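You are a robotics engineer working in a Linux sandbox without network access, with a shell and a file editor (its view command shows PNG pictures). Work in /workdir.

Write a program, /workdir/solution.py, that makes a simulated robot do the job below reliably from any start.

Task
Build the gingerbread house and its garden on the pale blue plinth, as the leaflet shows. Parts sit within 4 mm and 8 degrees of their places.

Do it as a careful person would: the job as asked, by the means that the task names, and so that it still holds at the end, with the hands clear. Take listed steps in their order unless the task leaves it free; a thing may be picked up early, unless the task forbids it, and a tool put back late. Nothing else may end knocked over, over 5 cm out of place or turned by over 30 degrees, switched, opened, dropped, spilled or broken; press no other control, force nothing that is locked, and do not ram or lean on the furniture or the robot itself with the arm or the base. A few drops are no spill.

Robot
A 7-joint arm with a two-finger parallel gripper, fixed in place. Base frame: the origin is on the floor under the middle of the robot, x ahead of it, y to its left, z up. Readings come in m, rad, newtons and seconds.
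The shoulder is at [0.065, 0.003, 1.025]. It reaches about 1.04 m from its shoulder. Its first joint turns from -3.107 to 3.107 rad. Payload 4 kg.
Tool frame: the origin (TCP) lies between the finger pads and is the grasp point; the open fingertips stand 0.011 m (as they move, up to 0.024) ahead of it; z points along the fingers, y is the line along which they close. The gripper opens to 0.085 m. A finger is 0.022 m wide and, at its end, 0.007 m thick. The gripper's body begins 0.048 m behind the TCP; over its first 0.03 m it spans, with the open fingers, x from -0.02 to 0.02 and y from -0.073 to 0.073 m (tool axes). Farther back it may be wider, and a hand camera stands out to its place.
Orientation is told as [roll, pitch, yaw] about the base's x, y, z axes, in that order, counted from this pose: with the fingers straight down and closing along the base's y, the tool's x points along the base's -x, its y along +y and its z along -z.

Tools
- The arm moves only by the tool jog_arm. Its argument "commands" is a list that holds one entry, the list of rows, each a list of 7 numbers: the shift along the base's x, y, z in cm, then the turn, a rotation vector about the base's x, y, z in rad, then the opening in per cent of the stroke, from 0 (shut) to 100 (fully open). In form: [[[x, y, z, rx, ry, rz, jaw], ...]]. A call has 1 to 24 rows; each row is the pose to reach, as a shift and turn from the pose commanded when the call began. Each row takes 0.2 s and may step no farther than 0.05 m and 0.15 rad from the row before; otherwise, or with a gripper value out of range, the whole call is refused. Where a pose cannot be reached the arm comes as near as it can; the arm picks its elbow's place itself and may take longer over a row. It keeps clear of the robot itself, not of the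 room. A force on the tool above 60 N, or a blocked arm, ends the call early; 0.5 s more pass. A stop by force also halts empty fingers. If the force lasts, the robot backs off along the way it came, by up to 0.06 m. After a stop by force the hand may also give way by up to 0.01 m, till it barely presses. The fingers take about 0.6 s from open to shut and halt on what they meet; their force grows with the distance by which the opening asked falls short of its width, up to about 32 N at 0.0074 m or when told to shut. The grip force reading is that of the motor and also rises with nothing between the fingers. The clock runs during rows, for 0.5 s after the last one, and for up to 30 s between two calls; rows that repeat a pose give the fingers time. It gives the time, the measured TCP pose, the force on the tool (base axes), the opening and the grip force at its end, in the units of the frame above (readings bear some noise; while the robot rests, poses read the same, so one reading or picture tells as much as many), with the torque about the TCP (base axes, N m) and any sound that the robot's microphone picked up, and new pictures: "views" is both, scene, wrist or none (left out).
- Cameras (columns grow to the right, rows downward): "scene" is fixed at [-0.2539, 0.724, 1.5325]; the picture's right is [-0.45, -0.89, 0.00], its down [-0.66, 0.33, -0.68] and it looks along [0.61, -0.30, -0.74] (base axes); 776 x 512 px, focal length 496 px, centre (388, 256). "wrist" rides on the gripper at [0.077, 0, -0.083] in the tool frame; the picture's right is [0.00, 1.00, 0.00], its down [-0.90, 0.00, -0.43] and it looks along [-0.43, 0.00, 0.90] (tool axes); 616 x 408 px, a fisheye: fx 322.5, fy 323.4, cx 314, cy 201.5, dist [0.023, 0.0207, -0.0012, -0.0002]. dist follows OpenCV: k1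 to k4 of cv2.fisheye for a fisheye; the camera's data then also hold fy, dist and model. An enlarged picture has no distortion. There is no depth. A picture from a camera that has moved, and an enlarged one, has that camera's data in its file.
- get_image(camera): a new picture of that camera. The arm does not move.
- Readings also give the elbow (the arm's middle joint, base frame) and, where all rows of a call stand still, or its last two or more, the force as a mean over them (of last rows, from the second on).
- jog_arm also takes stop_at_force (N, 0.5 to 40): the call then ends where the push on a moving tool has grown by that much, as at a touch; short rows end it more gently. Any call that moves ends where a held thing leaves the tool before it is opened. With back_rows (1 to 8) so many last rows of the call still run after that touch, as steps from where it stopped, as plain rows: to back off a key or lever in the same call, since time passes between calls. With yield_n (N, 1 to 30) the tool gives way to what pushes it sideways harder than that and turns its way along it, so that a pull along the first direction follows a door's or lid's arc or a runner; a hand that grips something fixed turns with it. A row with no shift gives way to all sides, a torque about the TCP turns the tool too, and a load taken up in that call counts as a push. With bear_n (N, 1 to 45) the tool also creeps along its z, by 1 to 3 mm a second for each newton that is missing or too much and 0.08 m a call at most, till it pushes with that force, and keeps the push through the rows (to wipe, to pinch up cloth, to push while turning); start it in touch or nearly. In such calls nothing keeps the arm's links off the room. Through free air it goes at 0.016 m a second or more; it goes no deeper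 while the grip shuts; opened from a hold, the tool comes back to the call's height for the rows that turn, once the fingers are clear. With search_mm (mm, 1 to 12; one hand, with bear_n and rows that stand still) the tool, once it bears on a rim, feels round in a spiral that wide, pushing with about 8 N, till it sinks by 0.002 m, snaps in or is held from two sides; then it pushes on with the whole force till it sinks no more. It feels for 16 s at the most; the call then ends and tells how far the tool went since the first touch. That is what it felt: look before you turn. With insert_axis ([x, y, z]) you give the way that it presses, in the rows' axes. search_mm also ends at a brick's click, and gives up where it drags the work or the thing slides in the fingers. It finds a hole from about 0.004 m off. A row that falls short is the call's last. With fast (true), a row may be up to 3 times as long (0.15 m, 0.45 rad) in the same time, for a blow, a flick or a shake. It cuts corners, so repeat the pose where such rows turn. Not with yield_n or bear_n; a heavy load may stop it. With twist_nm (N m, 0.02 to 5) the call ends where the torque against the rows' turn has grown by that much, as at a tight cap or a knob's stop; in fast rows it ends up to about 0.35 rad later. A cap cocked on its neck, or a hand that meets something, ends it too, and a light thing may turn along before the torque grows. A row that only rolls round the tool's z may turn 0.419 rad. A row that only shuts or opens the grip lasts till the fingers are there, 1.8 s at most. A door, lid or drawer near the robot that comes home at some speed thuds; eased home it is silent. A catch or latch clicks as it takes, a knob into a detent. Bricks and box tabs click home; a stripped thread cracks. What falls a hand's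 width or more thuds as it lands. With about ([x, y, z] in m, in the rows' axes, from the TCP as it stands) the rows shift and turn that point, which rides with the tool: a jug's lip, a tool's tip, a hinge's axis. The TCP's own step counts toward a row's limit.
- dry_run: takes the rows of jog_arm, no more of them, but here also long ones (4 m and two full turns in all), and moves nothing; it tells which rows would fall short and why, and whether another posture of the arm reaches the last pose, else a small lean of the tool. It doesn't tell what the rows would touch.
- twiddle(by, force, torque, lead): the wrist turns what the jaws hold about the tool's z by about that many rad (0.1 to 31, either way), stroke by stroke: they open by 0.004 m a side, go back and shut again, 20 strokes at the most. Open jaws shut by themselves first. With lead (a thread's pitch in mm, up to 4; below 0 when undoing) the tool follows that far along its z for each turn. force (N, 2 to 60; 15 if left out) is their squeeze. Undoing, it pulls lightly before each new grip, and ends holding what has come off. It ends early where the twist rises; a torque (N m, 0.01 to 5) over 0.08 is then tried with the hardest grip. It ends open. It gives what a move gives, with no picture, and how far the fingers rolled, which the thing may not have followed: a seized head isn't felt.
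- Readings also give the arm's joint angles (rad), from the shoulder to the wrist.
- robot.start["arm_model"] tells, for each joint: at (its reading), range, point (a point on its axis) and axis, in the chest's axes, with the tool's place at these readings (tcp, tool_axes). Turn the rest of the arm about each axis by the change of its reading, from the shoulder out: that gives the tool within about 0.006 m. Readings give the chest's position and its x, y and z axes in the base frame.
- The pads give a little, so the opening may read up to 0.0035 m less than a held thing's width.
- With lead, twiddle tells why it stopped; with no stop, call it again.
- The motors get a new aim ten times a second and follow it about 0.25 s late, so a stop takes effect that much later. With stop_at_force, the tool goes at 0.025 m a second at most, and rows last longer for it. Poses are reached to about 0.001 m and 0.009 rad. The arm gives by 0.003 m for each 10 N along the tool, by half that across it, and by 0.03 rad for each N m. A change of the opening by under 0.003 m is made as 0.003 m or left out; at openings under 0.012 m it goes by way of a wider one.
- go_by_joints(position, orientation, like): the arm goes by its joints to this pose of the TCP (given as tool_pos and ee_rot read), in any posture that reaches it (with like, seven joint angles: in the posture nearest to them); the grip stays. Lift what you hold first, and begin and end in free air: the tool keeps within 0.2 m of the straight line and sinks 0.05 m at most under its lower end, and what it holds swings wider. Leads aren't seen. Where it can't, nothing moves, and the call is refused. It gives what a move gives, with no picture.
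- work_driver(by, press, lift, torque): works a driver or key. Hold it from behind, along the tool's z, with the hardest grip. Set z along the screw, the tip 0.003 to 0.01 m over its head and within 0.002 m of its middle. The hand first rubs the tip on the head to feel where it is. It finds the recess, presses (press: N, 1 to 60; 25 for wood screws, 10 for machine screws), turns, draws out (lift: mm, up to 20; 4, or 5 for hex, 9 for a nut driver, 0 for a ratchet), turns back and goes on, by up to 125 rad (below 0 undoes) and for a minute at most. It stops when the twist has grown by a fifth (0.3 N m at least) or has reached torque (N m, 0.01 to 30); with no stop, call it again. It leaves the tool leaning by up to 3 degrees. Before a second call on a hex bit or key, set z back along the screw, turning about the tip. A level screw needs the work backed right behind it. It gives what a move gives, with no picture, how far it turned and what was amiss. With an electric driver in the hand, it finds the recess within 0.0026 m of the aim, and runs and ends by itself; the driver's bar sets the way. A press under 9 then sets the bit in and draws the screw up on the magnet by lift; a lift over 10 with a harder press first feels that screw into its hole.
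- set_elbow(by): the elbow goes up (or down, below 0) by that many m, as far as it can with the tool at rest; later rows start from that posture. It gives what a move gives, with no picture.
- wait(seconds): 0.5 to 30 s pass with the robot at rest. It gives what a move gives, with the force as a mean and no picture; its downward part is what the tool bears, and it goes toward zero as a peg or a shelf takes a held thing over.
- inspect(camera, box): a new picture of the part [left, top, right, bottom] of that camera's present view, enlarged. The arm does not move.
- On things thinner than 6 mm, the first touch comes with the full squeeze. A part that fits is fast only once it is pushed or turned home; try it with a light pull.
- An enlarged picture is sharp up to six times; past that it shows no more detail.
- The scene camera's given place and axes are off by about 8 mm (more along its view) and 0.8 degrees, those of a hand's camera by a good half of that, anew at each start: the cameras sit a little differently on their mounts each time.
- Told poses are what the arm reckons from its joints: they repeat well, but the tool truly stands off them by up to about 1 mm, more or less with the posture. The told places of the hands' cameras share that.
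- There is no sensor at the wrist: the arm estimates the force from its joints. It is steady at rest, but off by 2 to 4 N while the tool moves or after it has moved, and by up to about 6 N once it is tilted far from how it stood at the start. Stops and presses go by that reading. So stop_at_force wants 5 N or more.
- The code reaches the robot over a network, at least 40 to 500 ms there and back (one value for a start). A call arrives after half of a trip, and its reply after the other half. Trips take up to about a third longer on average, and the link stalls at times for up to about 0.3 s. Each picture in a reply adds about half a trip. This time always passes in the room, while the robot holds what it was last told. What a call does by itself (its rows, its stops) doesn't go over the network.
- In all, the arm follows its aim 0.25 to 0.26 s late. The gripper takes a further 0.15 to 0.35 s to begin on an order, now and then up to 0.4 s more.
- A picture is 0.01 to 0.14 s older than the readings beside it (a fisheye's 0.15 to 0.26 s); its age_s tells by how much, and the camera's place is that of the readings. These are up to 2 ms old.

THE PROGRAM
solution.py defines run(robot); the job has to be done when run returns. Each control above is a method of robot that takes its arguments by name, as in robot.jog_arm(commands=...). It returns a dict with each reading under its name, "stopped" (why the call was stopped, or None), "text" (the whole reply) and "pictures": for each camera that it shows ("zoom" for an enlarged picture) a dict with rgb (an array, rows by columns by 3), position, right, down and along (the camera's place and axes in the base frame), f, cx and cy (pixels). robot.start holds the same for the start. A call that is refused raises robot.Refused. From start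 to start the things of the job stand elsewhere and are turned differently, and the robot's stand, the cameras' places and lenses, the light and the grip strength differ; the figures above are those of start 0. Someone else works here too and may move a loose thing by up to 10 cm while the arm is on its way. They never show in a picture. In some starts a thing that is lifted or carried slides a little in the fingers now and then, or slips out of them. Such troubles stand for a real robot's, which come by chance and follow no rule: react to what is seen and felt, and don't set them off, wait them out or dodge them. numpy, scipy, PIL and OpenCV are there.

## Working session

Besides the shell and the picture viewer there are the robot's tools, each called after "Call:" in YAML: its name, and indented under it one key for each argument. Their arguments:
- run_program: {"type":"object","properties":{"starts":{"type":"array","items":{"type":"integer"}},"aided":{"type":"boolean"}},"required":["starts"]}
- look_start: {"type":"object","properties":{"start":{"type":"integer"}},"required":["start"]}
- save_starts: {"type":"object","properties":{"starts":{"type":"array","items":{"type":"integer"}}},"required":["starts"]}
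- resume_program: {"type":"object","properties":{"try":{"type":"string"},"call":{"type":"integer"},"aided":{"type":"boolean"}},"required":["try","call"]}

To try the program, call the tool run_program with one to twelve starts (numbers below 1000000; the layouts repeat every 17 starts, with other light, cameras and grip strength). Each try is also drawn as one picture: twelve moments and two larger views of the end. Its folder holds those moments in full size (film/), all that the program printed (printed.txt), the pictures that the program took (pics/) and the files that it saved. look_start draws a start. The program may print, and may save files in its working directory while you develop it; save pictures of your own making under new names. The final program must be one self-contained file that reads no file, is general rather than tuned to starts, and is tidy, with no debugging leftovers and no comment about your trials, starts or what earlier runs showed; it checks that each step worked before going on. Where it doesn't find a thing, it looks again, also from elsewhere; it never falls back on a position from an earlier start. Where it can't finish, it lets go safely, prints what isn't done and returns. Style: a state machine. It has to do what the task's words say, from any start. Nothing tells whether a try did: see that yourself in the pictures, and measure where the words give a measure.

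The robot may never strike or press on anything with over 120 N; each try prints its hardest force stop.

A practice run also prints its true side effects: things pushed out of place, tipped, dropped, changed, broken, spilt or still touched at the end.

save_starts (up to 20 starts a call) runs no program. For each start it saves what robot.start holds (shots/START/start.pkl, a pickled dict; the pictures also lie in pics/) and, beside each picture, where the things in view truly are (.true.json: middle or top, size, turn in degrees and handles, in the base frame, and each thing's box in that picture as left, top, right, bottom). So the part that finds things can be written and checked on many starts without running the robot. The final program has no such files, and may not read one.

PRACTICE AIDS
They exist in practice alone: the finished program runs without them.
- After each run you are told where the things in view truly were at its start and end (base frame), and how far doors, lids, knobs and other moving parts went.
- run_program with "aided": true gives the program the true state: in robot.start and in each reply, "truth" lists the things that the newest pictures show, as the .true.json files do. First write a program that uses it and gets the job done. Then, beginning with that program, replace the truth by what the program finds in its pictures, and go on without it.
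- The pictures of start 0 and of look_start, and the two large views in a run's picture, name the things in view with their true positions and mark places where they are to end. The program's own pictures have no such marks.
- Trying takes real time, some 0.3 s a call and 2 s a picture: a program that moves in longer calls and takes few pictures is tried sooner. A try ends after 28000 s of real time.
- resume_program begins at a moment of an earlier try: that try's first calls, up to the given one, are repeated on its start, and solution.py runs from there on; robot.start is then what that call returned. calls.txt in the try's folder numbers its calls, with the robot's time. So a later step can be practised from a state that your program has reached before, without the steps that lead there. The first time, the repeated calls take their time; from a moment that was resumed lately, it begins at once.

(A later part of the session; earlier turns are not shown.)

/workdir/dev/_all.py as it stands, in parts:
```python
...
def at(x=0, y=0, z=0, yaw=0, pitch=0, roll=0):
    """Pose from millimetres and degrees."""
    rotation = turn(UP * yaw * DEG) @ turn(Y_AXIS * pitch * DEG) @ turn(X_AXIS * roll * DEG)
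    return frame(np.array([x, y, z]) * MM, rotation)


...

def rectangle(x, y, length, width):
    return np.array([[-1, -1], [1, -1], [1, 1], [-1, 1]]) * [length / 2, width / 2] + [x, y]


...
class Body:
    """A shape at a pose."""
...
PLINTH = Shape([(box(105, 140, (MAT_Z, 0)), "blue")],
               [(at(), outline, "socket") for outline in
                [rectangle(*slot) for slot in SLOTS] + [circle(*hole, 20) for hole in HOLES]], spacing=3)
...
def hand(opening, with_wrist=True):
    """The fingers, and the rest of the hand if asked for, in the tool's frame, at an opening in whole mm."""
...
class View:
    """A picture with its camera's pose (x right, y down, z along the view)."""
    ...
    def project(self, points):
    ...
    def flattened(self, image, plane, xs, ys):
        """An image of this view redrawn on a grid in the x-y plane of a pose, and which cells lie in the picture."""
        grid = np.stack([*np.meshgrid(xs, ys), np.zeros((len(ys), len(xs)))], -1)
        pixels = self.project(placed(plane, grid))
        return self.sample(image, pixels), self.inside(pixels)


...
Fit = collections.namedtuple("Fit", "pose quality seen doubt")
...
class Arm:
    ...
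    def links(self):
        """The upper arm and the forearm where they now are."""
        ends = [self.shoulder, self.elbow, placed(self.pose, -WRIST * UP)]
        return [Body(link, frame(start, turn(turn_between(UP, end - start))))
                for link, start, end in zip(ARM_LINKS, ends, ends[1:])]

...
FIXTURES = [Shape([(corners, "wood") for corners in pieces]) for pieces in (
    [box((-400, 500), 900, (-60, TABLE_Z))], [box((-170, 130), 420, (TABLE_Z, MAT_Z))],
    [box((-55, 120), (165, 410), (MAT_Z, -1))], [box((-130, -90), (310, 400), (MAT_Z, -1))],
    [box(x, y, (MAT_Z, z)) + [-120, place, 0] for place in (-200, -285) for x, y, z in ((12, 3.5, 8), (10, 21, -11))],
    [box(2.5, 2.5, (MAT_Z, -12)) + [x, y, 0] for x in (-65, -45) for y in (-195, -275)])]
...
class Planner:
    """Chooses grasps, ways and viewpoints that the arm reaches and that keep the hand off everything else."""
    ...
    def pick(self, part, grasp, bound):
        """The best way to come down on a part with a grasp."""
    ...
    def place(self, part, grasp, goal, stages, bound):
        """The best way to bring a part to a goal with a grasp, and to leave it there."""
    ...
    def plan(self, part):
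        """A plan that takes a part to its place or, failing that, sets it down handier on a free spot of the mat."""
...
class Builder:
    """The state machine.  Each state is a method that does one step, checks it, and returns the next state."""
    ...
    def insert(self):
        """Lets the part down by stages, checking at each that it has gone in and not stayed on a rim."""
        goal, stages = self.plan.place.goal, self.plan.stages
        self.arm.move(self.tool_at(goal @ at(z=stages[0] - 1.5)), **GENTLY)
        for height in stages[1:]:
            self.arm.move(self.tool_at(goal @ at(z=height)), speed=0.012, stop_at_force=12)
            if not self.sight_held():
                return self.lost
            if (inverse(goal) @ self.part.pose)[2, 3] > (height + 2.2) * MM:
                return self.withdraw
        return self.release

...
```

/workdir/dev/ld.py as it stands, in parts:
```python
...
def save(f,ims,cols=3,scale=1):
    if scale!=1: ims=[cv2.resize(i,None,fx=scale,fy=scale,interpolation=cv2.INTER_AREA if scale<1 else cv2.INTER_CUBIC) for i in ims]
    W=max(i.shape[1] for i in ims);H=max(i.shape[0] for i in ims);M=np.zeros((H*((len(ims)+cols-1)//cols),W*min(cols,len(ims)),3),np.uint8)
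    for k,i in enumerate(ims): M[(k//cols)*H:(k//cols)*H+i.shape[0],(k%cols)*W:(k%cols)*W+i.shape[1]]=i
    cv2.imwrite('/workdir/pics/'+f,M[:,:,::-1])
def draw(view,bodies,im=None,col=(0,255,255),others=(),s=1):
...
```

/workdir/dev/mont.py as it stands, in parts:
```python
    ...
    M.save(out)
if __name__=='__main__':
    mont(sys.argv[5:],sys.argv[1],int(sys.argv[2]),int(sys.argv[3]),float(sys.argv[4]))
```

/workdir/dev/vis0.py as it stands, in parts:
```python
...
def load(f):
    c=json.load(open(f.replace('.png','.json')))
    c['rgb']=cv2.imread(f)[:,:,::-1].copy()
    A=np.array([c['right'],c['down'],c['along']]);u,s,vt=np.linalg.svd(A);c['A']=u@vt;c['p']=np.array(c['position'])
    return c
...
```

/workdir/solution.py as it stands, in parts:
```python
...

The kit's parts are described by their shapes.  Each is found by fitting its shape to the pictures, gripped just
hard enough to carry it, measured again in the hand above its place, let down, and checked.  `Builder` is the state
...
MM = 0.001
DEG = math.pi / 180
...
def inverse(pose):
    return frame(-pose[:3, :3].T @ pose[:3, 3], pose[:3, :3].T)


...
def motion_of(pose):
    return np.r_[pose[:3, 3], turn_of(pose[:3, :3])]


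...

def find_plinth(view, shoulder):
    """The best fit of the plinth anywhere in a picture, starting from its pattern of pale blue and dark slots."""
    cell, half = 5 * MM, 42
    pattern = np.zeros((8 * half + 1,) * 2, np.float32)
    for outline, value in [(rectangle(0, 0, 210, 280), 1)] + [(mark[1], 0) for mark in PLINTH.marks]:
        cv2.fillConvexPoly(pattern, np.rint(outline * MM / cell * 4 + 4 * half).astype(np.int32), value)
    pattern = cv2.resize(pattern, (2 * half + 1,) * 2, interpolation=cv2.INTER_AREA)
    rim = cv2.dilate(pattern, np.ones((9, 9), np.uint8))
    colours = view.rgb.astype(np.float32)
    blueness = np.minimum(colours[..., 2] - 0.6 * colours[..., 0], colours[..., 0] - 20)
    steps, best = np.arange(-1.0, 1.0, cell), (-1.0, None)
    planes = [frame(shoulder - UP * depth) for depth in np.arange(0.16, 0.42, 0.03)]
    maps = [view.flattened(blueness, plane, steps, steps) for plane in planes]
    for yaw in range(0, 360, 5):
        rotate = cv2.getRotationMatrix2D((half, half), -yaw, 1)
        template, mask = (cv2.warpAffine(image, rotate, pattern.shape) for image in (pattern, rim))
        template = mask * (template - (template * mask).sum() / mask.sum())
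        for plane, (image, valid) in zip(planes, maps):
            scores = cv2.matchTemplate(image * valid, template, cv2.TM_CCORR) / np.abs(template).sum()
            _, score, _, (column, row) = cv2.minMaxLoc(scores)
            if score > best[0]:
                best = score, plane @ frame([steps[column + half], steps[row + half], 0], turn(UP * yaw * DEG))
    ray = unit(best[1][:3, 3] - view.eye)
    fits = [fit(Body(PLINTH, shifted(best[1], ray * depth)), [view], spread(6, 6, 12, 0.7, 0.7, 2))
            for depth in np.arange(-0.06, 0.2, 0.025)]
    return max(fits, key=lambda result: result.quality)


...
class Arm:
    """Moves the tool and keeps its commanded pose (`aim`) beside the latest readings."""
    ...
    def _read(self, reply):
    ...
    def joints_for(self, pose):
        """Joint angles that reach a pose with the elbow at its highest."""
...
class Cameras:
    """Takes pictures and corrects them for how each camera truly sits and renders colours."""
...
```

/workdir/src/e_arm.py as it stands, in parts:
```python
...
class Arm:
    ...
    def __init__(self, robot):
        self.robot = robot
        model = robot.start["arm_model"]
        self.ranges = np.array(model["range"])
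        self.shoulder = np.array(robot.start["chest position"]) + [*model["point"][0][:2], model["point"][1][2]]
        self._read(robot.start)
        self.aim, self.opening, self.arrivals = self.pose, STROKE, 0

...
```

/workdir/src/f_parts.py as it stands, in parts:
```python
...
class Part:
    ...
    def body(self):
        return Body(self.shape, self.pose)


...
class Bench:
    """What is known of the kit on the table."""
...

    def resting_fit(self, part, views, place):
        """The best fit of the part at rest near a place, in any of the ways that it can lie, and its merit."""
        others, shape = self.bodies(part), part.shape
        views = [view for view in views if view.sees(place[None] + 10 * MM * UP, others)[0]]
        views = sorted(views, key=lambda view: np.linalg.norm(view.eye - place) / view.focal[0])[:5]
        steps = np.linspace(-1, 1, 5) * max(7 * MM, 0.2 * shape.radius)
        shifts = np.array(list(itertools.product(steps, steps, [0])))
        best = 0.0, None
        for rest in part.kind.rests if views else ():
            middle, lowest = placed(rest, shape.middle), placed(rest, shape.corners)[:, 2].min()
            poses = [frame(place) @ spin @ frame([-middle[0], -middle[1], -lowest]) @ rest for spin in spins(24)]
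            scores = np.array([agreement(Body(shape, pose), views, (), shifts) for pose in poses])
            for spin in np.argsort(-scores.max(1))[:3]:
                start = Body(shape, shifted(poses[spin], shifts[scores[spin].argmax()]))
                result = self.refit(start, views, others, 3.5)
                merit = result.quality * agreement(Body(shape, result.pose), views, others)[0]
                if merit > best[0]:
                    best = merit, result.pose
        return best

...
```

```bash
cd /workdir; ls runs/013*/ | head -30; ls runs/013_start23/pics | head -8; head -5 runs/013_start23/calls.txt | cut -c1-200; cat > dev/z_dev.py <<'E'


# ==== DEV
import pickle, time, sys, traceback
LOG = {'fits': [], 'views': [], 'snaps': [], 'truth': []}
_txt = open('log.txt', 'w')
np.set_printoptions(suppress=True, linewidth=200)
NAMES = {id(v): k for k, v in list(globals().items()) if isinstance(v, Shape)}
NAMES.update({id(v): f'FIXTURES[{k}]' for k, v in enumerate(FIXTURES)})
CUR = {'state': '', 'calls': 0, 'time': 0, 'pics': 0, 'b': None}
def say(*a): print(*a, file=_txt, flush=True)
class Spy:
    def __init__(self, robot): self._r = robot; self.start = robot.start; self.Refused = robot.Refused
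    def __getattr__(self, name):
        def call(**k):
            CUR['calls'] += 1
            try: r = getattr(self._r, name)(**k)
            except self._r.Refused as e:
                say('   REFUSED', name, str(e)[:200]); raise
            CUR['time'] = r.get('time_s', CUR['time']); CUR['pics'] += len(r.get('pictures') or {})
            if r.get('stopped'): say('   STOPPED', name, r['stopped'], r['text'][:300].replace('\n', ' '))
            if r.get('sound') or 'sound' in r.get('text', '').lower(): say('   SOUND', r.get('sound'), r['text'][-200:].replace('\n', ' '))
            if r.get('truth'): LOG['truth'].append((CUR['calls'], r['truth']))
            return r
        return call
_view0 = Cameras._view
def _view1(self, camera, picture):
    v = _view0(self, camera, picture); v.index = len(LOG['views'])
    LOG['views'].append(dict(n=CUR['pics'], call=CUR['calls'], camera=camera, pose=v.pose, focal=v.focal, centre=v.centre, fisheye=v.fisheye, white=v.white,
        tool=self.arm.pose, width=self.arm.width, elbow=self.arm.elbow, shoulder=self.arm.shoulder, state=CUR['state'], sum=int(v.rgb.sum())))
    return v
Cameras._view = _view1
_fit0 = fit
def fit(body, views, prior, others=(), pivot=None):
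    r = _fit0(body, views, prior, others, pivot)
    who = sys._getframe(1).f_code.co_name
    if who == 'refit': who = sys._getframe(2).f_code.co_name
    if who not in ('find_plinth', '<listcomp>', 'resting_fit'):
        b = CUR['b']; d = motion_of(inverse(body.pose) @ r.pose)
        LOG['fits'].append(dict(who=who, state=CUR['state'], part=b.part and b.part.name, shape=NAMES[id(body.shape)], pose=body.pose, prior=prior, pivot=pivot, result=tuple(r),
            views=[(v.index, v.pose, v.white, v.blockers[0].pose) for v in views], others=[(NAMES[id(o.shape)], o.pose) for o in others]))
        say(f"   fit{len(LOG['fits'])-1} {who} {NAMES[id(body.shape)]} q{r.quality:.2f} L{r.seen/MM:.0f} d{(d[:3]/MM).round(1)}{(d[3:]/DEG).round(1)} sd{(r.doubt[:3]/MM).round(1)}{(r.doubt[3:]/DEG).round(1)}")
    return r
_merit0 = Builder.merit
def _merit1(self, *a, **k):
    m = _merit0(self, *a, **k); say(f'   merit {m:.2f}'); return m
Builder.merit = _merit1
_follow0 = Arm.follow
def _follow1(self, poses, *a, **k):
    ok = _follow0(self, poses, *a, **k)
    if not ok: say('   SHORT', (motion_of(inverse(poses[-1]) @ self.pose)).round(3), self.joints.round(2), self.joints_for(self.pose).round(2))
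    return ok
Arm.follow = _follow1
def _snap(b):
    return dict(calls=CUR['calls'], kit=b.kit, errors=dict(b.cameras.errors), whites=dict(b.cameras.whites), parts=[(p.pose, p.done) for p in b.bench.parts],
                opening=b.arm.opening, aim=b.arm.aim, arrivals=b.arm.arrivals)
def _wrap(name):
    f = getattr(Builder, name)
    @functools.wraps(f)
    def g(self, *a, **k):
        CUR['state'] = name; p = self.part
        if name == 'choose':
            LOG['snaps'].append(_snap(self)); pickle.dump(LOG, open('log.pkl', 'wb'))
            if sum(q.done for q in self.bench.parts) >= STOP_AFTER: return self.finish
        s = ''
        if p is not None and p.pose is not None and self.plan is not None and name in ('align', 'insert', 'withdraw', 'release', 'check', 'choose'):
            d = motion_of(inverse(self.plan.place.goal) @ p.pose); s = f'off{(d[:3]/MM).round(1)}{(d[3:]/DEG).round(1)} done={p.done}'
        if name == 'grip' and self.plan:
            P = self.plan; K = inverse(self.kit) @ P.pick.tool; T = inverse(self.kit) @ P.place.goal @ P.grasp.pose
            s = f'plan {P.cost:.1f} g{P.grasp.cost:.1f} pk{P.pick.cost:.1f} z{K[:3,2].round(1)} x{K[:3,0].round(1)} -> z{T[:3,2].round(1)} x{T[:3,0].round(1)} r{len(P.place.route)} {P.final}'
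        say(f"[{CUR['calls']} t{CUR['time']:.0f} c{time.process_time():.0f}] {name} {p.name if p and name in ('reach','examine','search','choose') else ''} w{self.arm.width:.1f} g{self.arm.squeeze:.1f} F{self.arm.force.round(0)} {s}")
        return f(self, *a, **k)
    setattr(Builder, name, g)
STOP_AFTER = 99
RESUME = None
def run(robot):
    for n in STATES:
        if hasattr(Builder, n): _wrap(n)
    if RESUME:
        S = pickle.loads(bytes.fromhex(RESUME)); now = robot.start; spy = Spy(robot); spy.start = S['start']; CUR['calls'] = S['calls']
        b = CUR['b'] = Builder(spy); b.arm._read({**now, 'stopped': None})
        b.kit = S['kit']; b.cameras.errors, b.cameras.whites = S['errors'], S['whites']; b.arm.opening, b.arm.aim, b.arm.arrivals = S['opening'], S['aim'], S['arrivals']
        b.bench = Bench(b.kit); b.planner = Planner(b.arm, b.cameras, b.bench)
        for p, (pose, done) in zip(b.bench.parts, S['parts']): p.pose, p.done = pose, done
        b.find_kit = b.choose
    else:
        b = CUR['b'] = Builder(Spy(robot))
    LOG['start'] = {k: v for k, v in b.robot.start.items() if k not in ('pictures', 'truth', 'text')}
    LOG['start']['pictures'] = {k: {**v, 'rgb': np.zeros(np.shape(v['rgb']), np.uint8)[:, :, :0]} for k, v in b.robot.start['pictures'].items()}
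    try: b.run()
    except Exception: traceback.print_exc(); say(traceback.format_exc())
    finally:
        if b.bench: LOG['snaps'].append(_snap(b))
        pickle.dump(LOG, open('log.pkl', 'wb'))
STATES = 'find_kit calibrate survey choose search examine reach grip carry approach align insert withdraw release check let_go lost recover review finish set_down seat nudge stand_up'.split()
E
cat > dev/mk.py <<'E'
"""mk.py [stop=N] [resume=RUNDIR:K] [final]"""
import sys,glob,pickle
o=dict(a.split('=') if '=' in a else (a,1) for a in sys.argv[1:])
s=''.join(open(f).read() for f in sorted(glob.glob('/workdir/src/[a-y]_*.py')))
if 'final' not in o:
    s+=open('/workdir/dev/z_dev.py').read()
    if 'stop' in o: s+=f"STOP_AFTER={o['stop']}\n"
    if 'resume' in o:
        d,k=o['resume'].split(':');d=glob.glob(f'/workdir/runs/{d}*')[0];L=pickle.load(open(d+'/log.pkl','rb'))
        S=[x for x in L['snaps'] if sum(q[1] for q in x['parts'])==int(k)][0] if not k.startswith('c') else [x for x in L['snaps'] if x['calls']==int(k[1:])][0]
        S['start']=L['start'];s+=f"RESUME={pickle.dumps(S).hex()!r}\n";print(d,'call',S['calls'])
    if 'extra' in o: s+=open('/workdir/dev/'+o['extra']).read()
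open('/workdir/solution.py','w').write(s);compile(s,'s','exec')
E
python dev/mk.py stop=4
```

```text
runs/013_start19/:
film
film.png
pics
printed.txt
solution.py

runs/013_start20/:
calls.txt
film
film.png
log.pkl
pics
printed.txt
solution.py

runs/013_start21/:
calls.txt
film
film.png
log.pkl
pics
printed.txt
solution.py

runs/013_start22/:
calls.txt
film
film.png
log.pkl
000_scene.json
000_scene.png
000_wrist.json
000_wrist.png
005_wrist.json
005_wrist.png
010_wrist.json
010_wrist.png
1 15.4 s go_by_joints
2 18.2 s jog_arm
3 18.9 s jog_arm
4 19.0 s get_image
5 23.3 s jog_arm
```

Call:
run_program:
  starts: [12]
  aided: true

```text
start 12: the program ran to its end; ended at 359 s after 222 calls; force stops 0; side effects: none; picture: runs/014_start12/film.png
truly, at the start (base frame, m): candy stick middle [0.39, 0.5, 0.76], turned -90.0 degrees; window gable middle [0.6, 0.355, 0.781], turned -90.0 degrees; side wall middle [0.6, 0.48, 0.762], turned -90.0 degrees; side wall middle [0.555, 0.48, 0.762], turned -90.0 degrees; chocolate chimney middle [0.351, -0.233, 0.745], turned -90.0 degrees; door gable middle [0.555, 0.355, 0.781], turned -90.0 degrees; dark tree half middle [0.51, 0.49, 0.76], turned -90.0 degrees; dark tree half middle [0.51, 0.405, 0.76], turned -90.0 degrees; biscuit door middle [0.51, 0.32, 0.755], turned -90.0 degrees; gingerbread figure middle [0.465, 0.32, 0.763], turned -90.0 degrees; wafer fence middle [0.465, 0.49, 0.749], turned -90.0 degrees; wafer fence middle [0.465, 0.405, 0.749], turned -90.0 degrees; light tree half middle [0.38, -0.08, 0.759], turned -90.0 degrees; roof panel middle [0.605, -0.122, 0.736], turned -50.0 degrees; gumdrop middle [0.32, 0.455, 0.734], turned -80.0 degrees; light tree half middle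 [0.38, -0.165, 0.759], turned -90.0 degrees
truly, at the end (base frame, m): candy stick middle [0.39, 0.5, 0.76], turned -90.0 degrees; window gable middle [0.576, 0.12, 0.782], turned -90.0 degrees; side wall middle [0.53, 0.166, 0.763], turned -180.0 degrees; side wall middle [0.53, 0.074, 0.763], turned -180.0 degrees; chocolate chimney middle [0.351, -0.233, 0.745], turned -90.0 degrees; door gable middle [0.484, 0.12, 0.782], turned -90.0 degrees; dark tree half middle [0.51, 0.49, 0.76], turned -90.0 degrees; dark tree half middle [0.51, 0.405, 0.76], turned -90.0 degrees; biscuit door middle [0.51, 0.32, 0.755], turned -90.0 degrees; gingerbread figure middle [0.465, 0.32, 0.763], turned -90.0 degrees; wafer fence middle [0.465, 0.49, 0.749], turned -90.0 degrees; wafer fence middle [0.465, 0.405, 0.749], turned -90.0 degrees; light tree half middle [0.38, -0.08, 0.759], turned -90.0 degrees; roof panel middle [0.605, -0.122, 0.736], turned -50.0 degrees; gumdrop middle [0.32, 0.455, 0.734], turned -80.0 degrees; light tree half middle [0.38, -0.165, 0.759], turned -90.0 degrees
not done: left roof panel, right roof panel, ridge roll, chimney, right dark tree half, left dark tree half, left light tree half, right light tree half, door, figure, orange gumdrop, purple gumdrop, right candy stick, left candy stick, right fence, left fence
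```

```bash
cd /workdir; cut -c1-170 runs/014_start12/log.txt | head -90
```

```text
[0 t0 c0] find_kit  w85.1 g0.0 F[0. 0. 0.] 
[1 t0 c2] calibrate  w85.1 g0.0 F[0. 0. 0.] 
   fit0 calibrate PLINTH q0.82 L1511 d[-7.3  3.9 21.4][-0.3  0.1 -0.3] sd[0.1 0.1 0.1][0.1 0.1 0. ]
   fit1 calibrate PLINTH q0.80 L1511 d[-0. -0.  0.][-0. -0. -0.] sd[0.1 0.1 0.1][0.1 0.1 0. ]
   fit2 calibrate PLINTH q0.82 L1452 d[-0.8  2.5  0.1][-0.  -0.  -0.2] sd[0.1 0.1 0.1][0.1 0.1 0. ]
   fit3 calibrate PLINTH q0.81 L1453 d[-0. -0.  0.][ 0. -0.  0.] sd[0.1 0.1 0.1][0.1 0.1 0. ]
   fit4 calibrate PLINTH q0.80 L1680 d[-0.9  0.9  0.1][0.5 0.  0.2] sd[0.1 0.1 0.1][0.1 0.1 0. ]
   fit5 calibrate PLINTH q0.80 L1679 d[-0.  0.  0.][0. 0. 0.] sd[0.1 0.1 0.1][0.1 0.1 0. ]
   fit6 calibrate PLINTH q0.81 L1586 d[ 2.6  2.2 -0.1][ 0.1 -0.5  0. ] sd[0.1 0.1 0.1][0.1 0.2 0. ]
   fit7 calibrate PLINTH q0.80 L1586 d[ 0.  0. -0.][-0.  0. -0.] sd[0.1 0.1 0.1][0.1 0.1 0. ]
   fit8 calibrate PLINTH q0.79 L1379 d[ 0.1 -3.8  0.4][ 0.  -0.2 -0.2] sd[0.1 0.1 0.1][0.1 0.1 0. ]
   fit9 calibrate PLINTH q0.78 L1374 d[ 0. -0. -0.][ 0.  0. -0.] sd[0.1 0.1 0.1][0.1 0.1 0. ]
[20 t34 c3] survey  w85.1 g0.0 F[ 0.  0. -0.] 
   fit10 register_scene PLINTH q0.84 L1571 d[ 0.1 -0.2 -0.2][-0. -0. -0.] sd[0.4 0.5 0.5][0.1 0.1 0. ]
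[41 t75 c31] choose  w85.1 g0.1 F[ 1. -0. -1.] 
[41 t75 c31] reach door gable w85.1 g0.1 F[ 1. -0. -1.] 
   fit11 sight_part DOOR_GABLE q0.90 L227 d[-0.9 -0.9 -0.2][ 0.2 -0.2  0. ] sd[0.1 0.2 0.4][0.4 0.2 0.1]
   merit 0.90
   fit12 sight_part DOOR_GABLE q0.85 L198 d[-0.1 -0.4 -0. ][-0.   0.4  0. ] sd[0.2 0.3 0.4][0.4 0.3 0.1]
   merit 0.84
[49 t117 c31] grip  w19.9 g0.0 F[2. 0. 0.] plan 0.0 g0.0 pk0.0 z[-0. -0. -1.] x[ 0. -1. -0.] -> z[-0. -0. -1.] x[ 0. -1. -0.] r2 True
[51 t121 c31] carry  w6.7 g3.2 F[-0. -3. -2.] 
[55 t129 c31] approach  w6.7 g3.4 F[0. 1. 2.] 
   fit13 sight_held PLINTH q0.77 L1079 d[-0.3  0.2 -0.1][-0. -0.  0.] sd[0.1 0.1 0.1][0.1 0.1 0. ]
   fit14 sight_held DOOR_GABLE q0.78 L664 d[-0.3 -0.2  1.5][ 0.  -0.4 -0. ] sd[0.1 0.1 0.1][0.1 0.1 0.1]
   merit 0.69
[61 t135 c31] align  w6.7 g2.9 F[-0. -3.  2.] off[ 0.   0.4 43.6][ 0.2 -0.2 -0. ] done=False
   fit15 sight_held PLINTH q0.78 L982 d[-0.   0.1  0.1][-0. -0.  0.] sd[0.1 0.1 0.1][0.1 0.1 0. ]
   fit16 sight_held DOOR_GABLE q0.74 L663 d[0.3 0.  0. ][-0.1  0.1 -0. ] sd[0.1 0.1 0.1][0.1 0.2 0.1]
   merit 0.64
[65 t136 c32] insert  w6.7 g3.1 F[-0. -3.  2.] off[ 0.6  0.5 16.8][ 0.1 -0.  -0.1] done=False
   fit17 sight_held PLINTH q0.79 L951 d[-0.3  0.   0.1][-0.1  0.  -0. ] sd[0.1 0.1 0.1][0.1 0.1 0. ]
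   fit18 sight_held DOOR_GABLE q0.77 L603 d[-0.3 -0.3 -0.1][-0.4  0.4  0. ] sd[0.1 0.1 0.1][0.1 0.2 0.1]
   merit 0.65
   fit19 sight_held PLINTH q0.77 L925 d[-0.3  0.2  0.1][-0.1  0.   0. ] sd[0.1 0.1 0.1][0.1 0.1 0. ]
   fit20 sight_held DOOR_GABLE q0.75 L598 d[-0.1  0.4  0.2][0.3 0.  0. ] sd[0.1 0.1 0.1][0.1 0.2 0.1]
   merit 0.61
[76 t148 c32] release  w6.7 g3.1 F[1. 0. 3.] off[-0.1  0.2  1.6][ 0.3 -0.  -0. ] done=False
[78 t154 c32] check  w15.7 g0.0 F[ 2. -1. -3.] off[-0.1  0.2  1.6][ 0.3 -0.  -0. ] done=False
   fit21 check DOOR_GABLE q0.75 L733 d[-0.2 -0.2  0.2][-0.2 -0.1  0. ] sd[0.2 0.2 0.1][0.1 0.2 0.1]
   merit 0.67
[81 t155 c32] choose door gable w15.7 g0.0 F[ 2. -1. -3.] off[-0.3 -0.   1.8][ 0.1 -0.1  0. ] done=True
[81 t155 c32] reach window gable w15.7 g0.0 F[ 2. -1. -3.] 
   fit22 sight_part WINDOW_GABLE q0.92 L225 d[-0.6 -1.1 -0.2][ 0.  -0.3  0. ] sd[0.1 0.3 0.4][0.5 0.2 0.1]
   merit 0.92
   fit23 sight_part WINDOW_GABLE q0.86 L198 d[-0.4 -0.1  0.1][0.2 0.3 0. ] sd[0.2 0.2 0.4][0.4 0.3 0.1]
   merit 0.86
[88 t166 c33] grip  w19.6 g0.1 F[-0. -0.  0.] plan 0.0 g0.0 pk0.0 z[-0. -0. -1.] x[ 0. -1. -0.] -> z[-0. -0. -1.] x[ 0. -1. -0.] r2 True
[90 t171 c33] carry  w6.7 g4.0 F[ 1. -2. -1.] 
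[93 t177 c33] approach  w6.7 g4.4 F[ 1.  2. -0.] 
   fit24 sight_held PLINTH q0.74 L941 d[-0.1  0.3 -0. ][-0. -0. -0.] sd[0.1 0.1 0.1][0.1 0.1 0.1]
   fit25 sight_held WINDOW_GABLE q0.76 L618 d[-0.7 -0.5  2.2][-0.3  0.6 -0.1] sd[0.1 0.1 0.1][0.1 0.2 0.1]
   merit 0.71
[99 t183 c33] align  w6.7 g3.4 F[ 1. -1.  2.] off[-0.4 -0.4 44.3][-0.1  0.6 -0. ] done=False
   fit26 sight_held PLINTH q0.70 L801 d[-0.3  0.3 -0.1][-0.1 -0.   0. ] sd[0.1 0.1 0.1][0.1 0.1 0.1]
   fit27 sight_held WINDOW_GABLE q0.72 L616 d[ 0.1  0.  -0.3][0. 0. 0.] sd[0.1 0.1 0.1][0.1 0.2 0.1]
   merit 0.63
[103 t184 c33] insert  w6.7 g3.9 F[ 1. -1.  2.] off[-0.5  0.8 16.5][0.2 0.2 0. ] done=False
   fit28 sight_held PLINTH q0.70 L761 d[-0.1  0.2  0. ][-0.   0.  -0.1] sd[0.1 0.1 0.1][0.1 0.1 0.1]
   fit29 sight_held WINDOW_GABLE q0.74 L558 d[-1. -0.  0.][0.  0.6 0. ] sd[0.1 0.1 0.1][0.1 0.2 0.1]
   merit 0.65
   fit30 sight_held PLINTH q0.71 L724 d[-0.2  0.4  0.1][-0.1 -0.  -0. ] sd[0.1 0.1 0.1][0.1 0.1 0.1]
   fit31 sight_held WINDOW_GABLE q0.72 L547 d[-0.2 -0.9  0.7][-0.8  0.5  0.1] sd[0.1 0.1 0.1][0.1 0.2 0.1]
   merit 0.66
[114 t196 c34] withdraw  w7.3 g4.3 F[-2. -0.  5.] off[-0.9 -0.   2.2][-0.6  0.7  0.1] done=False
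[115 t200 c34] align  w6.7 g4.0 F[ 1. -2. -2.] off[-0.9 -0.   2.2][-0.6  0.7  0.1] done=False
   fit32 sight_held PLINTH q0.71 L811 d[-0.4  0.3 -0.3][-0.1 -0.  -0. ] sd[0.1 0.1 0.1][0.1 0.1 0.1]
   fit33 sight_held WINDOW_GABLE q0.71 L631 d[-0.6  0.4 -0.7][ 0.3  0.2 -0.1] sd[0.1 0.1 0.1][0.1 0.2 0.1]
   merit 0.63
[119 t201 c34] insert  w6.7 g3.7 F[ 1. -2. -2.] off[-0.7 -0.2 15.8][-0.3  0.8  0.1] done=False
   fit34 sight_held PLINTH q0.73 L770 d[-0.1  0.3  0. ][-0.1 -0.  -0. ] sd[0.1 0.1 0.1][0.1 0.1 0.1]
   fit35 sight_held WINDOW_GABLE q0.75 L562 d[-0.9  0.1  0.3][-0.   0.7 -0. ] sd[0.1 0.1 0.1][0.1 0.2 0.1]
   merit 0.65
   fit36 sight_held PLINTH q0.69 L772 d[-0.2  0.3 -0.1][-0.  -0.1 -0. ] sd[0.1 0.1 0.1][0.1 0.1 0.1]
   fit37 sight_held WINDOW_GABLE q0.71 L549 d[-0.2 -0.3 -0.4][-0.1  0.1 -0. ] sd[0.1 0.1 0.1][0.2 0.2 0.1]
   merit 0.63
[130 t212 c35] release  w7.3 g4.3 F[ 2. -1.  5.] off[-0.5  0.1  1.5][-0.2 -0.1 -0. ] done=False
[132 t219 c35] check  w15.7 g0.0 F[-0. -2. -1.] off[-0.5  0.1  1.5][-0.2 -0.1 -0. ] done=False
   fit38 check WINDOW_GABLE q0.77 L686 d[-0.6 -0.6  0.8][-0.2  0.3  0.1] sd[0.2 0.2 0.1][0.1 0.2 0.1]
   merit 0.72
[135 t220 c35] choose window gable w15.7 g0.0 F[-0. -2. -1.] off[-1.1 -0.5  2.3][-0.4  0.2  0.1] done=True
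[135 t220 c35] reach right wall w15.7 g0.0 F[-0. -2. -1.] 
   fit39 sight_part WALL q0.91 L178 d[ 0.5 -0.9 -0.1][-0.1  0.1 -0. ] sd[0.3 0.2 0.3][0.7 0.5 0.1]
   merit 0.89
   fit40 sight_part WALL q0.78 L169 d[-0.  -0.1  0.1][-0.1  0.   0. ] sd[0.3 0.3 0.3][0.8 0.4 0.1]
   merit 0.67
[145 t245 c40] grip  w19.6 g0.0 F[ 0. -1.  0.] plan 4.3 g0.2 pk0.0 z[ 0.   0.2 -1. ] x[0.  1.  0.2] -> z[ 0.2 -0.  -1. ] x[ 1.  -0.   0.2] r3 True
[147 t250 c40] carry  w6.7 g4.0 F[-0. -2. -1.] 
[151 t260 c40] approach  w6.7 g4.7 F[ 0. -1.  0.] 
   fit41 sight_held PLINTH q0.72 L982 d[-0.   0.1 -0.1][ 0.1 -0.   0. ] sd[0.1 0.1 0.1][0.1 0.1 0. ]
```

View /workdir/runs/014_start12/film.png

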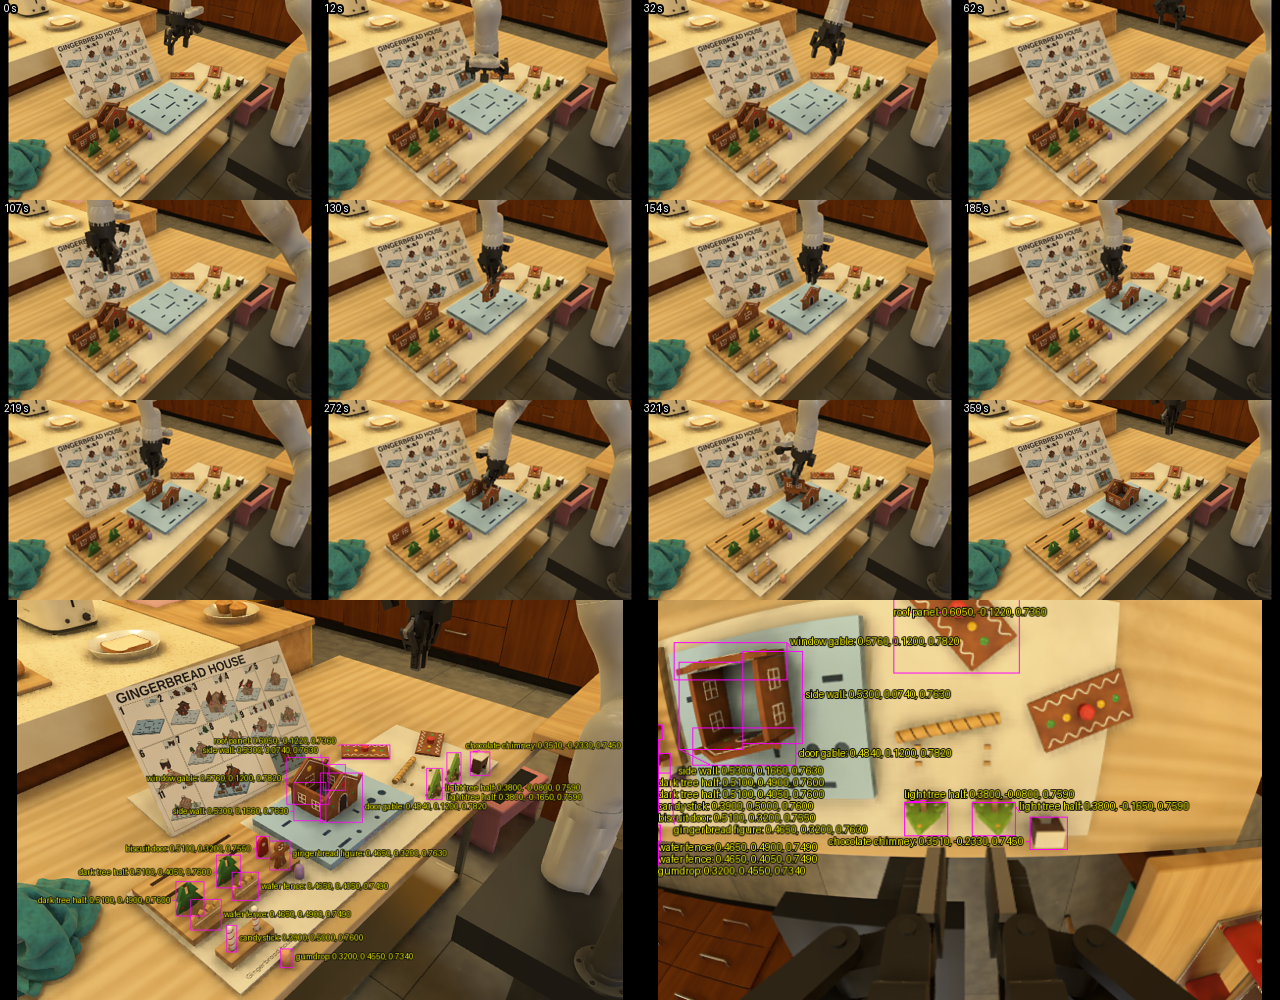

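```bash
cd /workdir/dev; cat > rl.py <<'E'
from ld import *
import _all
class Run:
    def __init__(s,name):
        s.dir=glob.glob(f'/workdir/runs/{name}*')[0];s.L=pickle.load(open(s.dir+'/log.pkl','rb'))
        s.files=[f for f in sorted(glob.glob(s.dir+'/pics/*.png'),key=lambda f:int(os.path.basename(f).split('_')[0])) if not os.path.basename(f).startswith('000_')]
        s.kit=s.L['snaps'][-1]['kit'] if s.L['snaps'] else None;s.fits=s.L['fits']
    def rgb(s,i):
        d=s.L['views'][i]
        for k in sorted(range(len(s.files)),key=lambda k:abs(k-(d['n']-1)))[:6]:
            im=cv2.imread(s.files[k])[:,:,::-1].copy()
            if int(im.sum())==d['sum']: return im
        raise KeyError(i)
    def view(s,i,pose=None,white=None,tool=None):
        d=s.L['views'][i];v=View.__new__(View);v.rgb=s.rgb(i);v.pose=d['pose'] if pose is None else pose
        v.focal,v.centre,v.fisheye=d['focal'],d['centre'],d['fisheye'];v.size=np.array(v.rgb.shape[1::-1]);v.white=d['white'] if white is None else white
        v.camera=d['camera'];v.blockers=[Body(hand(round(d['width']),v.camera=='scene'),d['tool'] if tool is None else tool)]
        if v.camera=='scene':
            a=Arm.__new__(Arm);a.shoulder=d['shoulder'];a.elbow=d['elbow'];a.pose=d['tool'];v.blockers+=a.links()
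        return v
    def fit(s,k):
        f=s.fits[k];sh=lambda n:eval(n,vars(_all))
        return Body(sh(f['shape']),f['pose']),[s.view(*v) for v in f['views']],f['prior'],[Body(sh(n),p) for n,p in f['others']],f['pivot'],Fit(*f['result'])
def show(d): return f"{(d[:3]/MM).round(1)}{(d[3:]/DEG).round(1)}"
def label(im,t): cv2.putText(im,t,(4,16),0,.5,(0,0,0),3);cv2.putText(im,t,(4,16),0,.5,(255,255,255),1);return im
if __name__=='__main__':
    R=Run(sys.argv[1]);ims=[];o=dict(a.split('=') for a in sys.argv[2:] if '=' in a)
    for k in [int(a) for a in sys.argv[2:] if '=' not in a]:
        b,V,prior,O,pv,r=R.fit(k)
        for v in V:
            im=v.rgb.copy()
            if o.get('p'): im=draw(v,[b],im,(255,0,255),O)
            if not o.get('raw'): im=draw(v,[Body(b.shape,r.pose)],im,(0,255,255),O)
            if o.get('h'): im=draw(v,v.blockers[:1],im,(255,255,0)) 
            sc=int(o.get('s',440))/max(im.shape[:2]);ims.append(label(cv2.resize(im,None,fx=sc,fy=sc,interpolation=cv2.INTER_AREA),f'{k} {R.fits[k]["who"]} q{r.quality:.2f}'))
    save('m.png',ims,int(o.get('c',4 if len(ims)>6 else 3 if len(ims)!=4 else 2)))
E
python rl.py 014 21 38 s=620; python -c "
from rl import *
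R=Run('014');print(R.kit, show(motion_of(R.L['snaps'][-1]['errors']['wrist'])))"; sed -n '90,200p' ../runs/014_start12/log.txt | grep -v -E "merit|PLINTH" | cut -c1-150
```

```text
[[ 0.99999266  0.00349291 -0.0015778   0.50034489]
 [-0.00349443  0.99999343 -0.00095918  0.12021896]
 [ 0.00157444  0.00096468  0.9999983   0.74268912]
 [ 0.          0.          0.          1.        ]] [-0.  -3.   4.8][0.2 0.2 0.3]
   fit42 sight_held WALL q0.71 L351 d[-0.2  0.2  0.4][-0.3 -0.6 -0.5] sd[0.2 0.1 0.2][0.1 0.3 0.1]
[158 t270 c40] align  w6.7 g4.2 F[-1. -1. -1.] off[-0.7  0.1 77.9][ -0.4  -0.4 -25.4] done=False
   fit44 sight_held WALL q0.71 L247 d[-0.4 -0.   0.5][0.1 0.4 0.1] sd[0.1 0.1 0.1][0.3 0.2 0.2]
[162 t271 c41] insert  w6.7 g4.6 F[-1. -1. -1.] off[-0.7  0.  16.5][ 0.3  0.4 -0. ] done=False
   fit46 sight_held WALL q0.62 L252 d[-0.1 -0.1 -0.3][-0.1  0.   0.2] sd[0.2 0.1 0.2][0.4 0.3 0.2]
   fit48 sight_held WALL q0.57 L212 d[ 0.3 -0.1 -0.2][ 0.  -0.2  0. ] sd[0.3 0.2 0.2][0.5 0.5 0.2]
[173 t282 c41] release  w6.7 g4.6 F[ 2. -0.  3.] off[-0.2 -0.1  0.8][-0.2  0.1  0.2] done=False
[175 t288 c41] check  w15.7 g0.0 F[ 2. -2. -2.] off[-0.2 -0.1  0.8][-0.2  0.1  0.2] done=False
   fit49 check WALL q0.78 L286 d[-0.1  0.1 -0. ][-0.  0. -0.] sd[0.3 0.6 0.1][0.7 0.3 0.1]
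[178 t289 c41] choose right wall w15.7 g0.1 F[ 2. -2. -2.] off[-0.3 -0.   0.8][-0.2  0.1  0.1] done=True
[178 t289 c41] reach left wall w15.7 g0.1 F[ 2. -2. -2.] 
   fit50 sight_part WALL q0.89 L178 d[ 0.1 -1.  -0.1][-0.1  0.3  0. ] sd[0.3 0.2 0.3][0.7 0.5 0.1]
   fit51 sight_part WALL q0.78 L169 d[0.4 0.  0.1][-0.1 -0.   0. ] sd[0.2 0.3 0.3][0.8 0.4 0.1]
[187 t309 c45] grip  w19.6 g0.1 F[-1. -2.  0.] plan 4.7 g0.2 pk0.0 z[ 0.   0.2 -1. ] x[0.  1.  0.2] -> z[ 0.2 -0.  -1. ] x[ 1.  -0.   0.2] r3 True
[189 t314 c45] carry  w6.7 g4.5 F[ 0. -2. -4.] 
[192 t321 c45] approach  w6.7 g4.8 F[ 0. -1. -0.] 
   fit53 sight_held WALL q0.71 L421 d[0.5 0.8 0.6][ 0.8  0.5 -0.3] sd[0.1 0.1 0.1][0.2 0.2 0.1]
[199 t331 c45] align  w6.7 g4.1 F[ 3. -3.  1.] off[ 0.9  1.1 77.7][ 0.6  0.8 24.5] done=False
   fit55 sight_held WALL q0.73 L322 d[ 0.1 -0.3 -0.4][-0.  -0.   0.2] sd[0.1 0.1 0.2][0.2 0.2 0.1]
[203 t332 c45] insert  w6.7 g4.3 F[ 3. -2.  1.] off[-0.1 -0.  16. ][-0.1 -0.   0.1] done=False
   fit57 sight_held WALL q0.75 L249 d[ 0.4  0.2 -0.1][0.2 0.1 0. ] sd[0.2 0.1 0.2][0.2 0.2 0.1]
   fit59 sight_held WALL q0.70 L256 d[-0.2  0.3  0.1][0.2 0.2 0. ] sd[0.2 0.1 0.2][0.2 0.3 0.1]
[214 t344 c46] release  w6.7 g4.9 F[ 2. -2.  5.] off[-0.   0.2  0.6][0.4 0.3 0.1] done=False
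[216 t350 c46] check  w15.7 g0.1 F[ 3. -2. -1.] off[-0.   0.2  0.6][0.4 0.3 0.1] done=False
   fit60 check WALL q0.84 L320 d[ 0.1 -0.2 -0. ][ 0.2 -0.1  0.1] sd[0.2 0.2 0.1][0.2 0.2 0.1]
[219 t351 c46] finish  w15.7 g0.0 F[ 3. -2. -1.] 
```

View /workdir/pics/m.png

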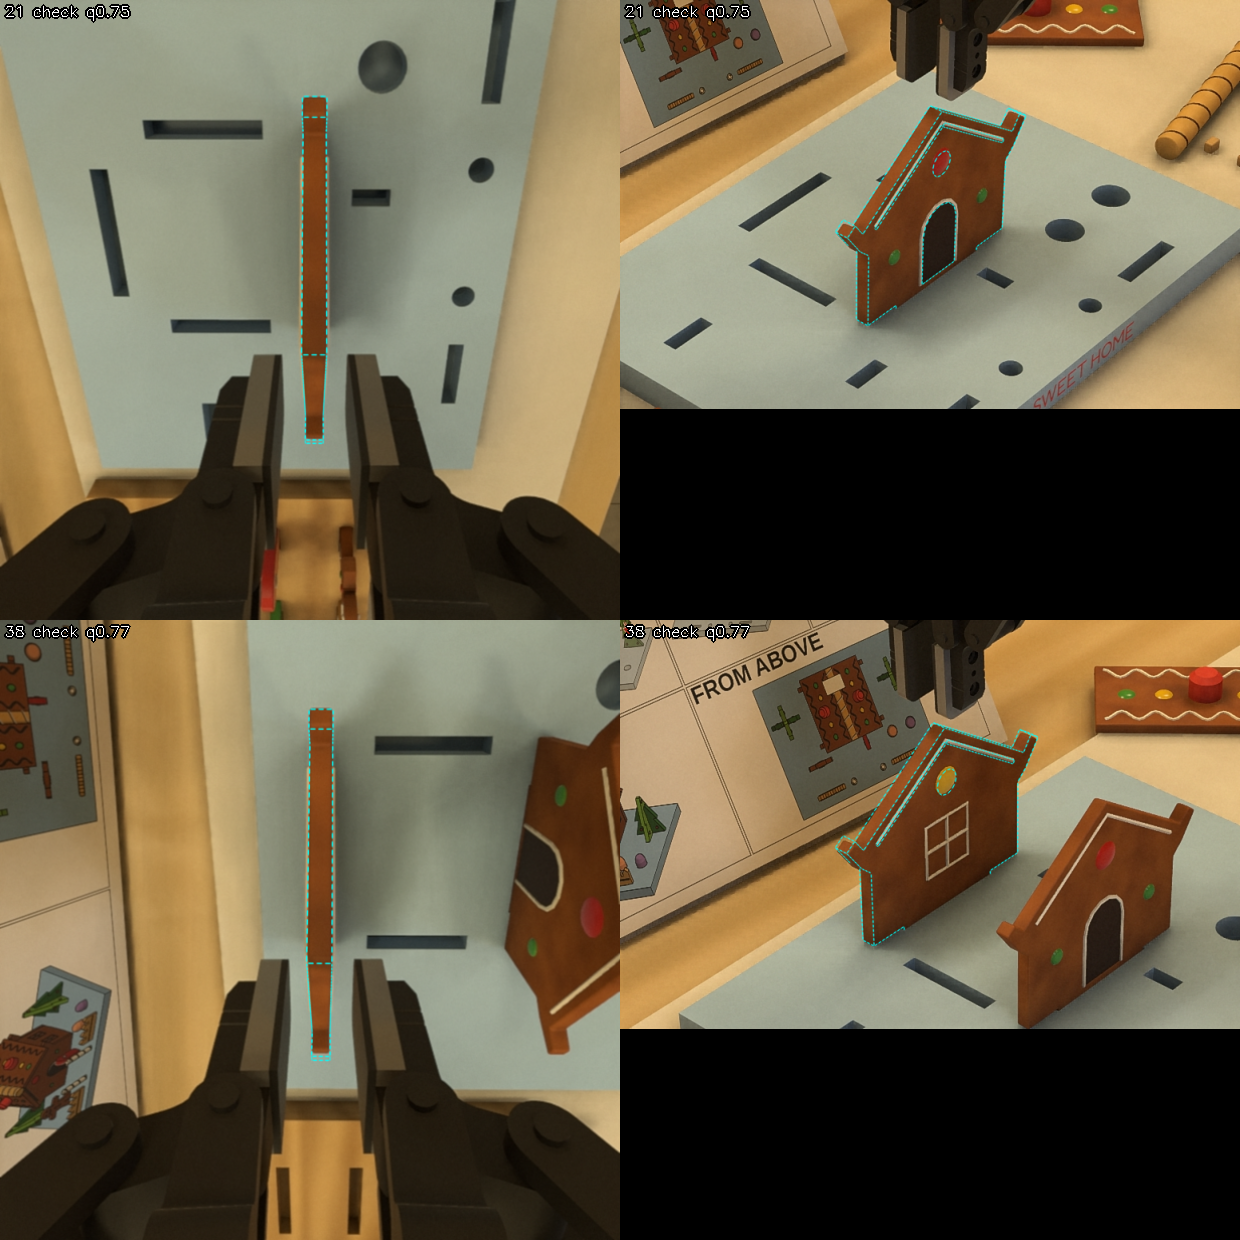

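```bash
cd /workdir/dev; cat > t18.py <<'E'
from rl import *
R=Run('014');ims=[]
for k,g in ((21,at(-16,0,0,-90)),(38,at(76,0,0,-90))):
    b,V,prior,O,pv,r=R.fit(k)
    v=V[1];im=draw(v,[Body(b.shape,R.kit@g)],s=2.5);im=draw(v,[Body(PLINTH,R.kit)],im,(255,0,255),[b],s=2.5)
    c=(v.project(b.middle)*2.5).astype(int);ims.append(im[c[1]-370:c[1]+400,c[0]-330:c[0]+330])
    for vs in (V[:1],V[1:]): print(k,show(motion_of(inverse(R.kit@g)@fit(b,vs,prior,O,pv).pose)))
save('m.png',ims,2)
E
python t18.py; grep -A12 '"door gable"' ../shots/12/pics/000_scene.true.json | tr -d '\n ' | cut -c1-400
```

```text
21 [-0.3  0.  -0.8][ 0.1 -0.2  0. ]
21 [-0.   0.1  1.5][-0.1 -0.   0.1]
38 [-0.5  0.  -0.9][ 0.1 -0.2  0. ]
38 [-0.3  0.2  1.4][-0.7  0.7  0.1]
{"time_s":0.0,"things":[{"name":"candystick","centre":[0.39,0.5,0.76],"size":[0.01,0.01,0.062],"yaw":-90.0,"tilt":0,"foot_top_z":[0.729,0.791],"box":[268,416,281,450]},{"name":"windowgable","centre":[0.6,0.355,0.781],"size":[0.129,0.007,0.105],"yaw":-90.0,"tilt":0,"foot_top_z":[0.729,0.834],"box":[215,260,286,328]},{"name":"sidewall","centre":[0.6,0.48,0.762],"size":[0.084,0.007,0.067],"yaw":-90.0
```

View /workdir/pics/m.png

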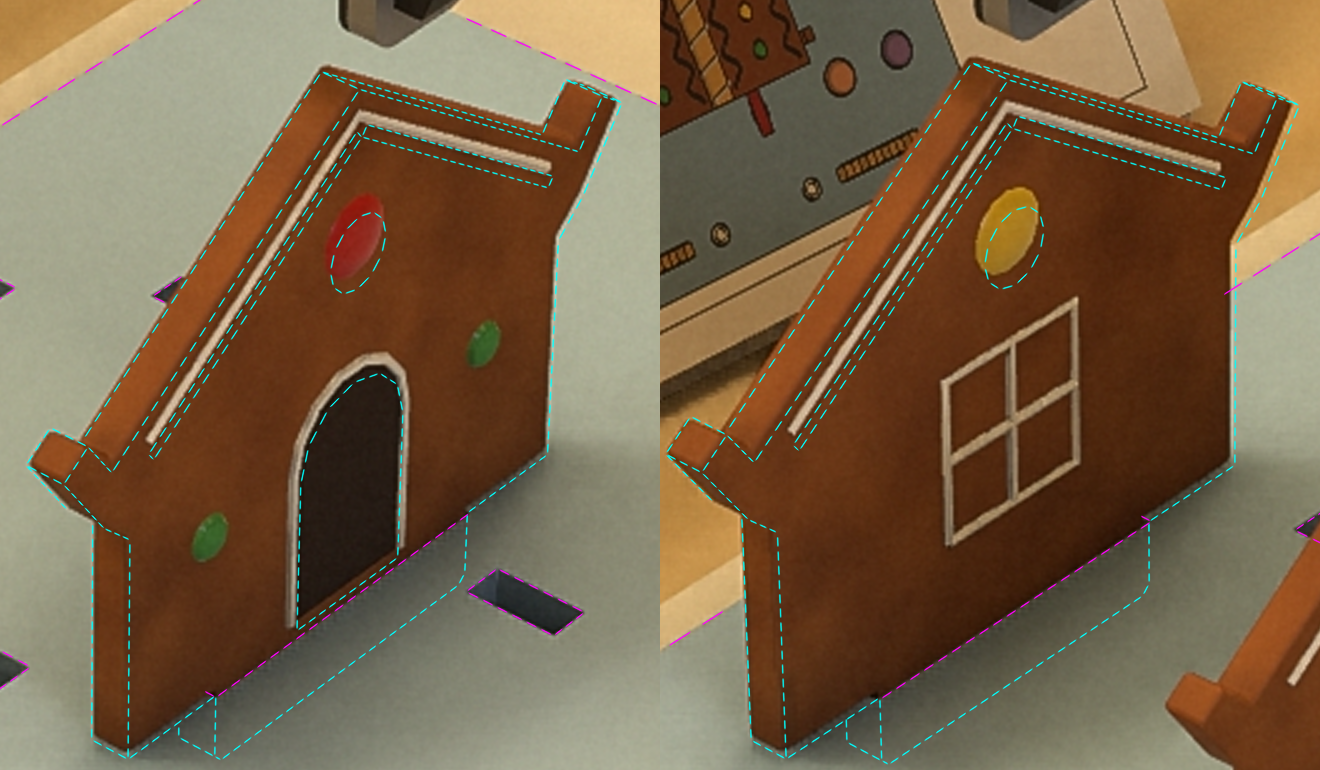

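```bash
cd /workdir/dev; cat >> rl.py <<'E'
def rect(v,plane,x0,x1,y0,y1,s=6,grid=10,outl=()):
    xs=np.arange(x0*s,x1*s)/s*MM;ys=np.arange(y1*s,y0*s,-1)/s*MM
    im=v.flattened(v.rgb,plane,xs,ys)[0].copy()
    for x in range(-200,200,grid):
        for y in range(-200,200,grid): cv2.drawMarker(im,(int((x-x0)*s),int((y1-y)*s)),(255,255,255) if x and y else (0,255,255),cv2.MARKER_CROSS,5)
    for o in outl: cv2.polylines(im,[((np.array(o)-[x0,y1])*[s,-s]*16).astype(np.int32)],True,(0,255,255),1,cv2.LINE_AA,4)
    return im
E
python - <<'E'
import re
s=open('rl.py').read();i=s.index("if __name__");j=s.index("def rect");open('rl.py','w').write(s[:i]+s[j:]+s[i:j])
E
cat > t18.py <<'E'
from rl import *
R=Run('014');ims=[]
for k,g in ((21,at(-16,0,0,-90)),(38,at(76,0,0,-90))):
    b,V,prior,O,pv,r=R.fit(k)
    ims.append(rect(V[1],R.kit@g@at(y=-3.5,roll=90),-70,70,-5,100,s=5,outl=[h.points[:,[0,2]][ConvexHull(h.points[:,[0,2]]).vertices]/MM for h in b.shape.hulls]))
save('m.png',ims,2)
E
python t18.py
```

```text
(no output)
```

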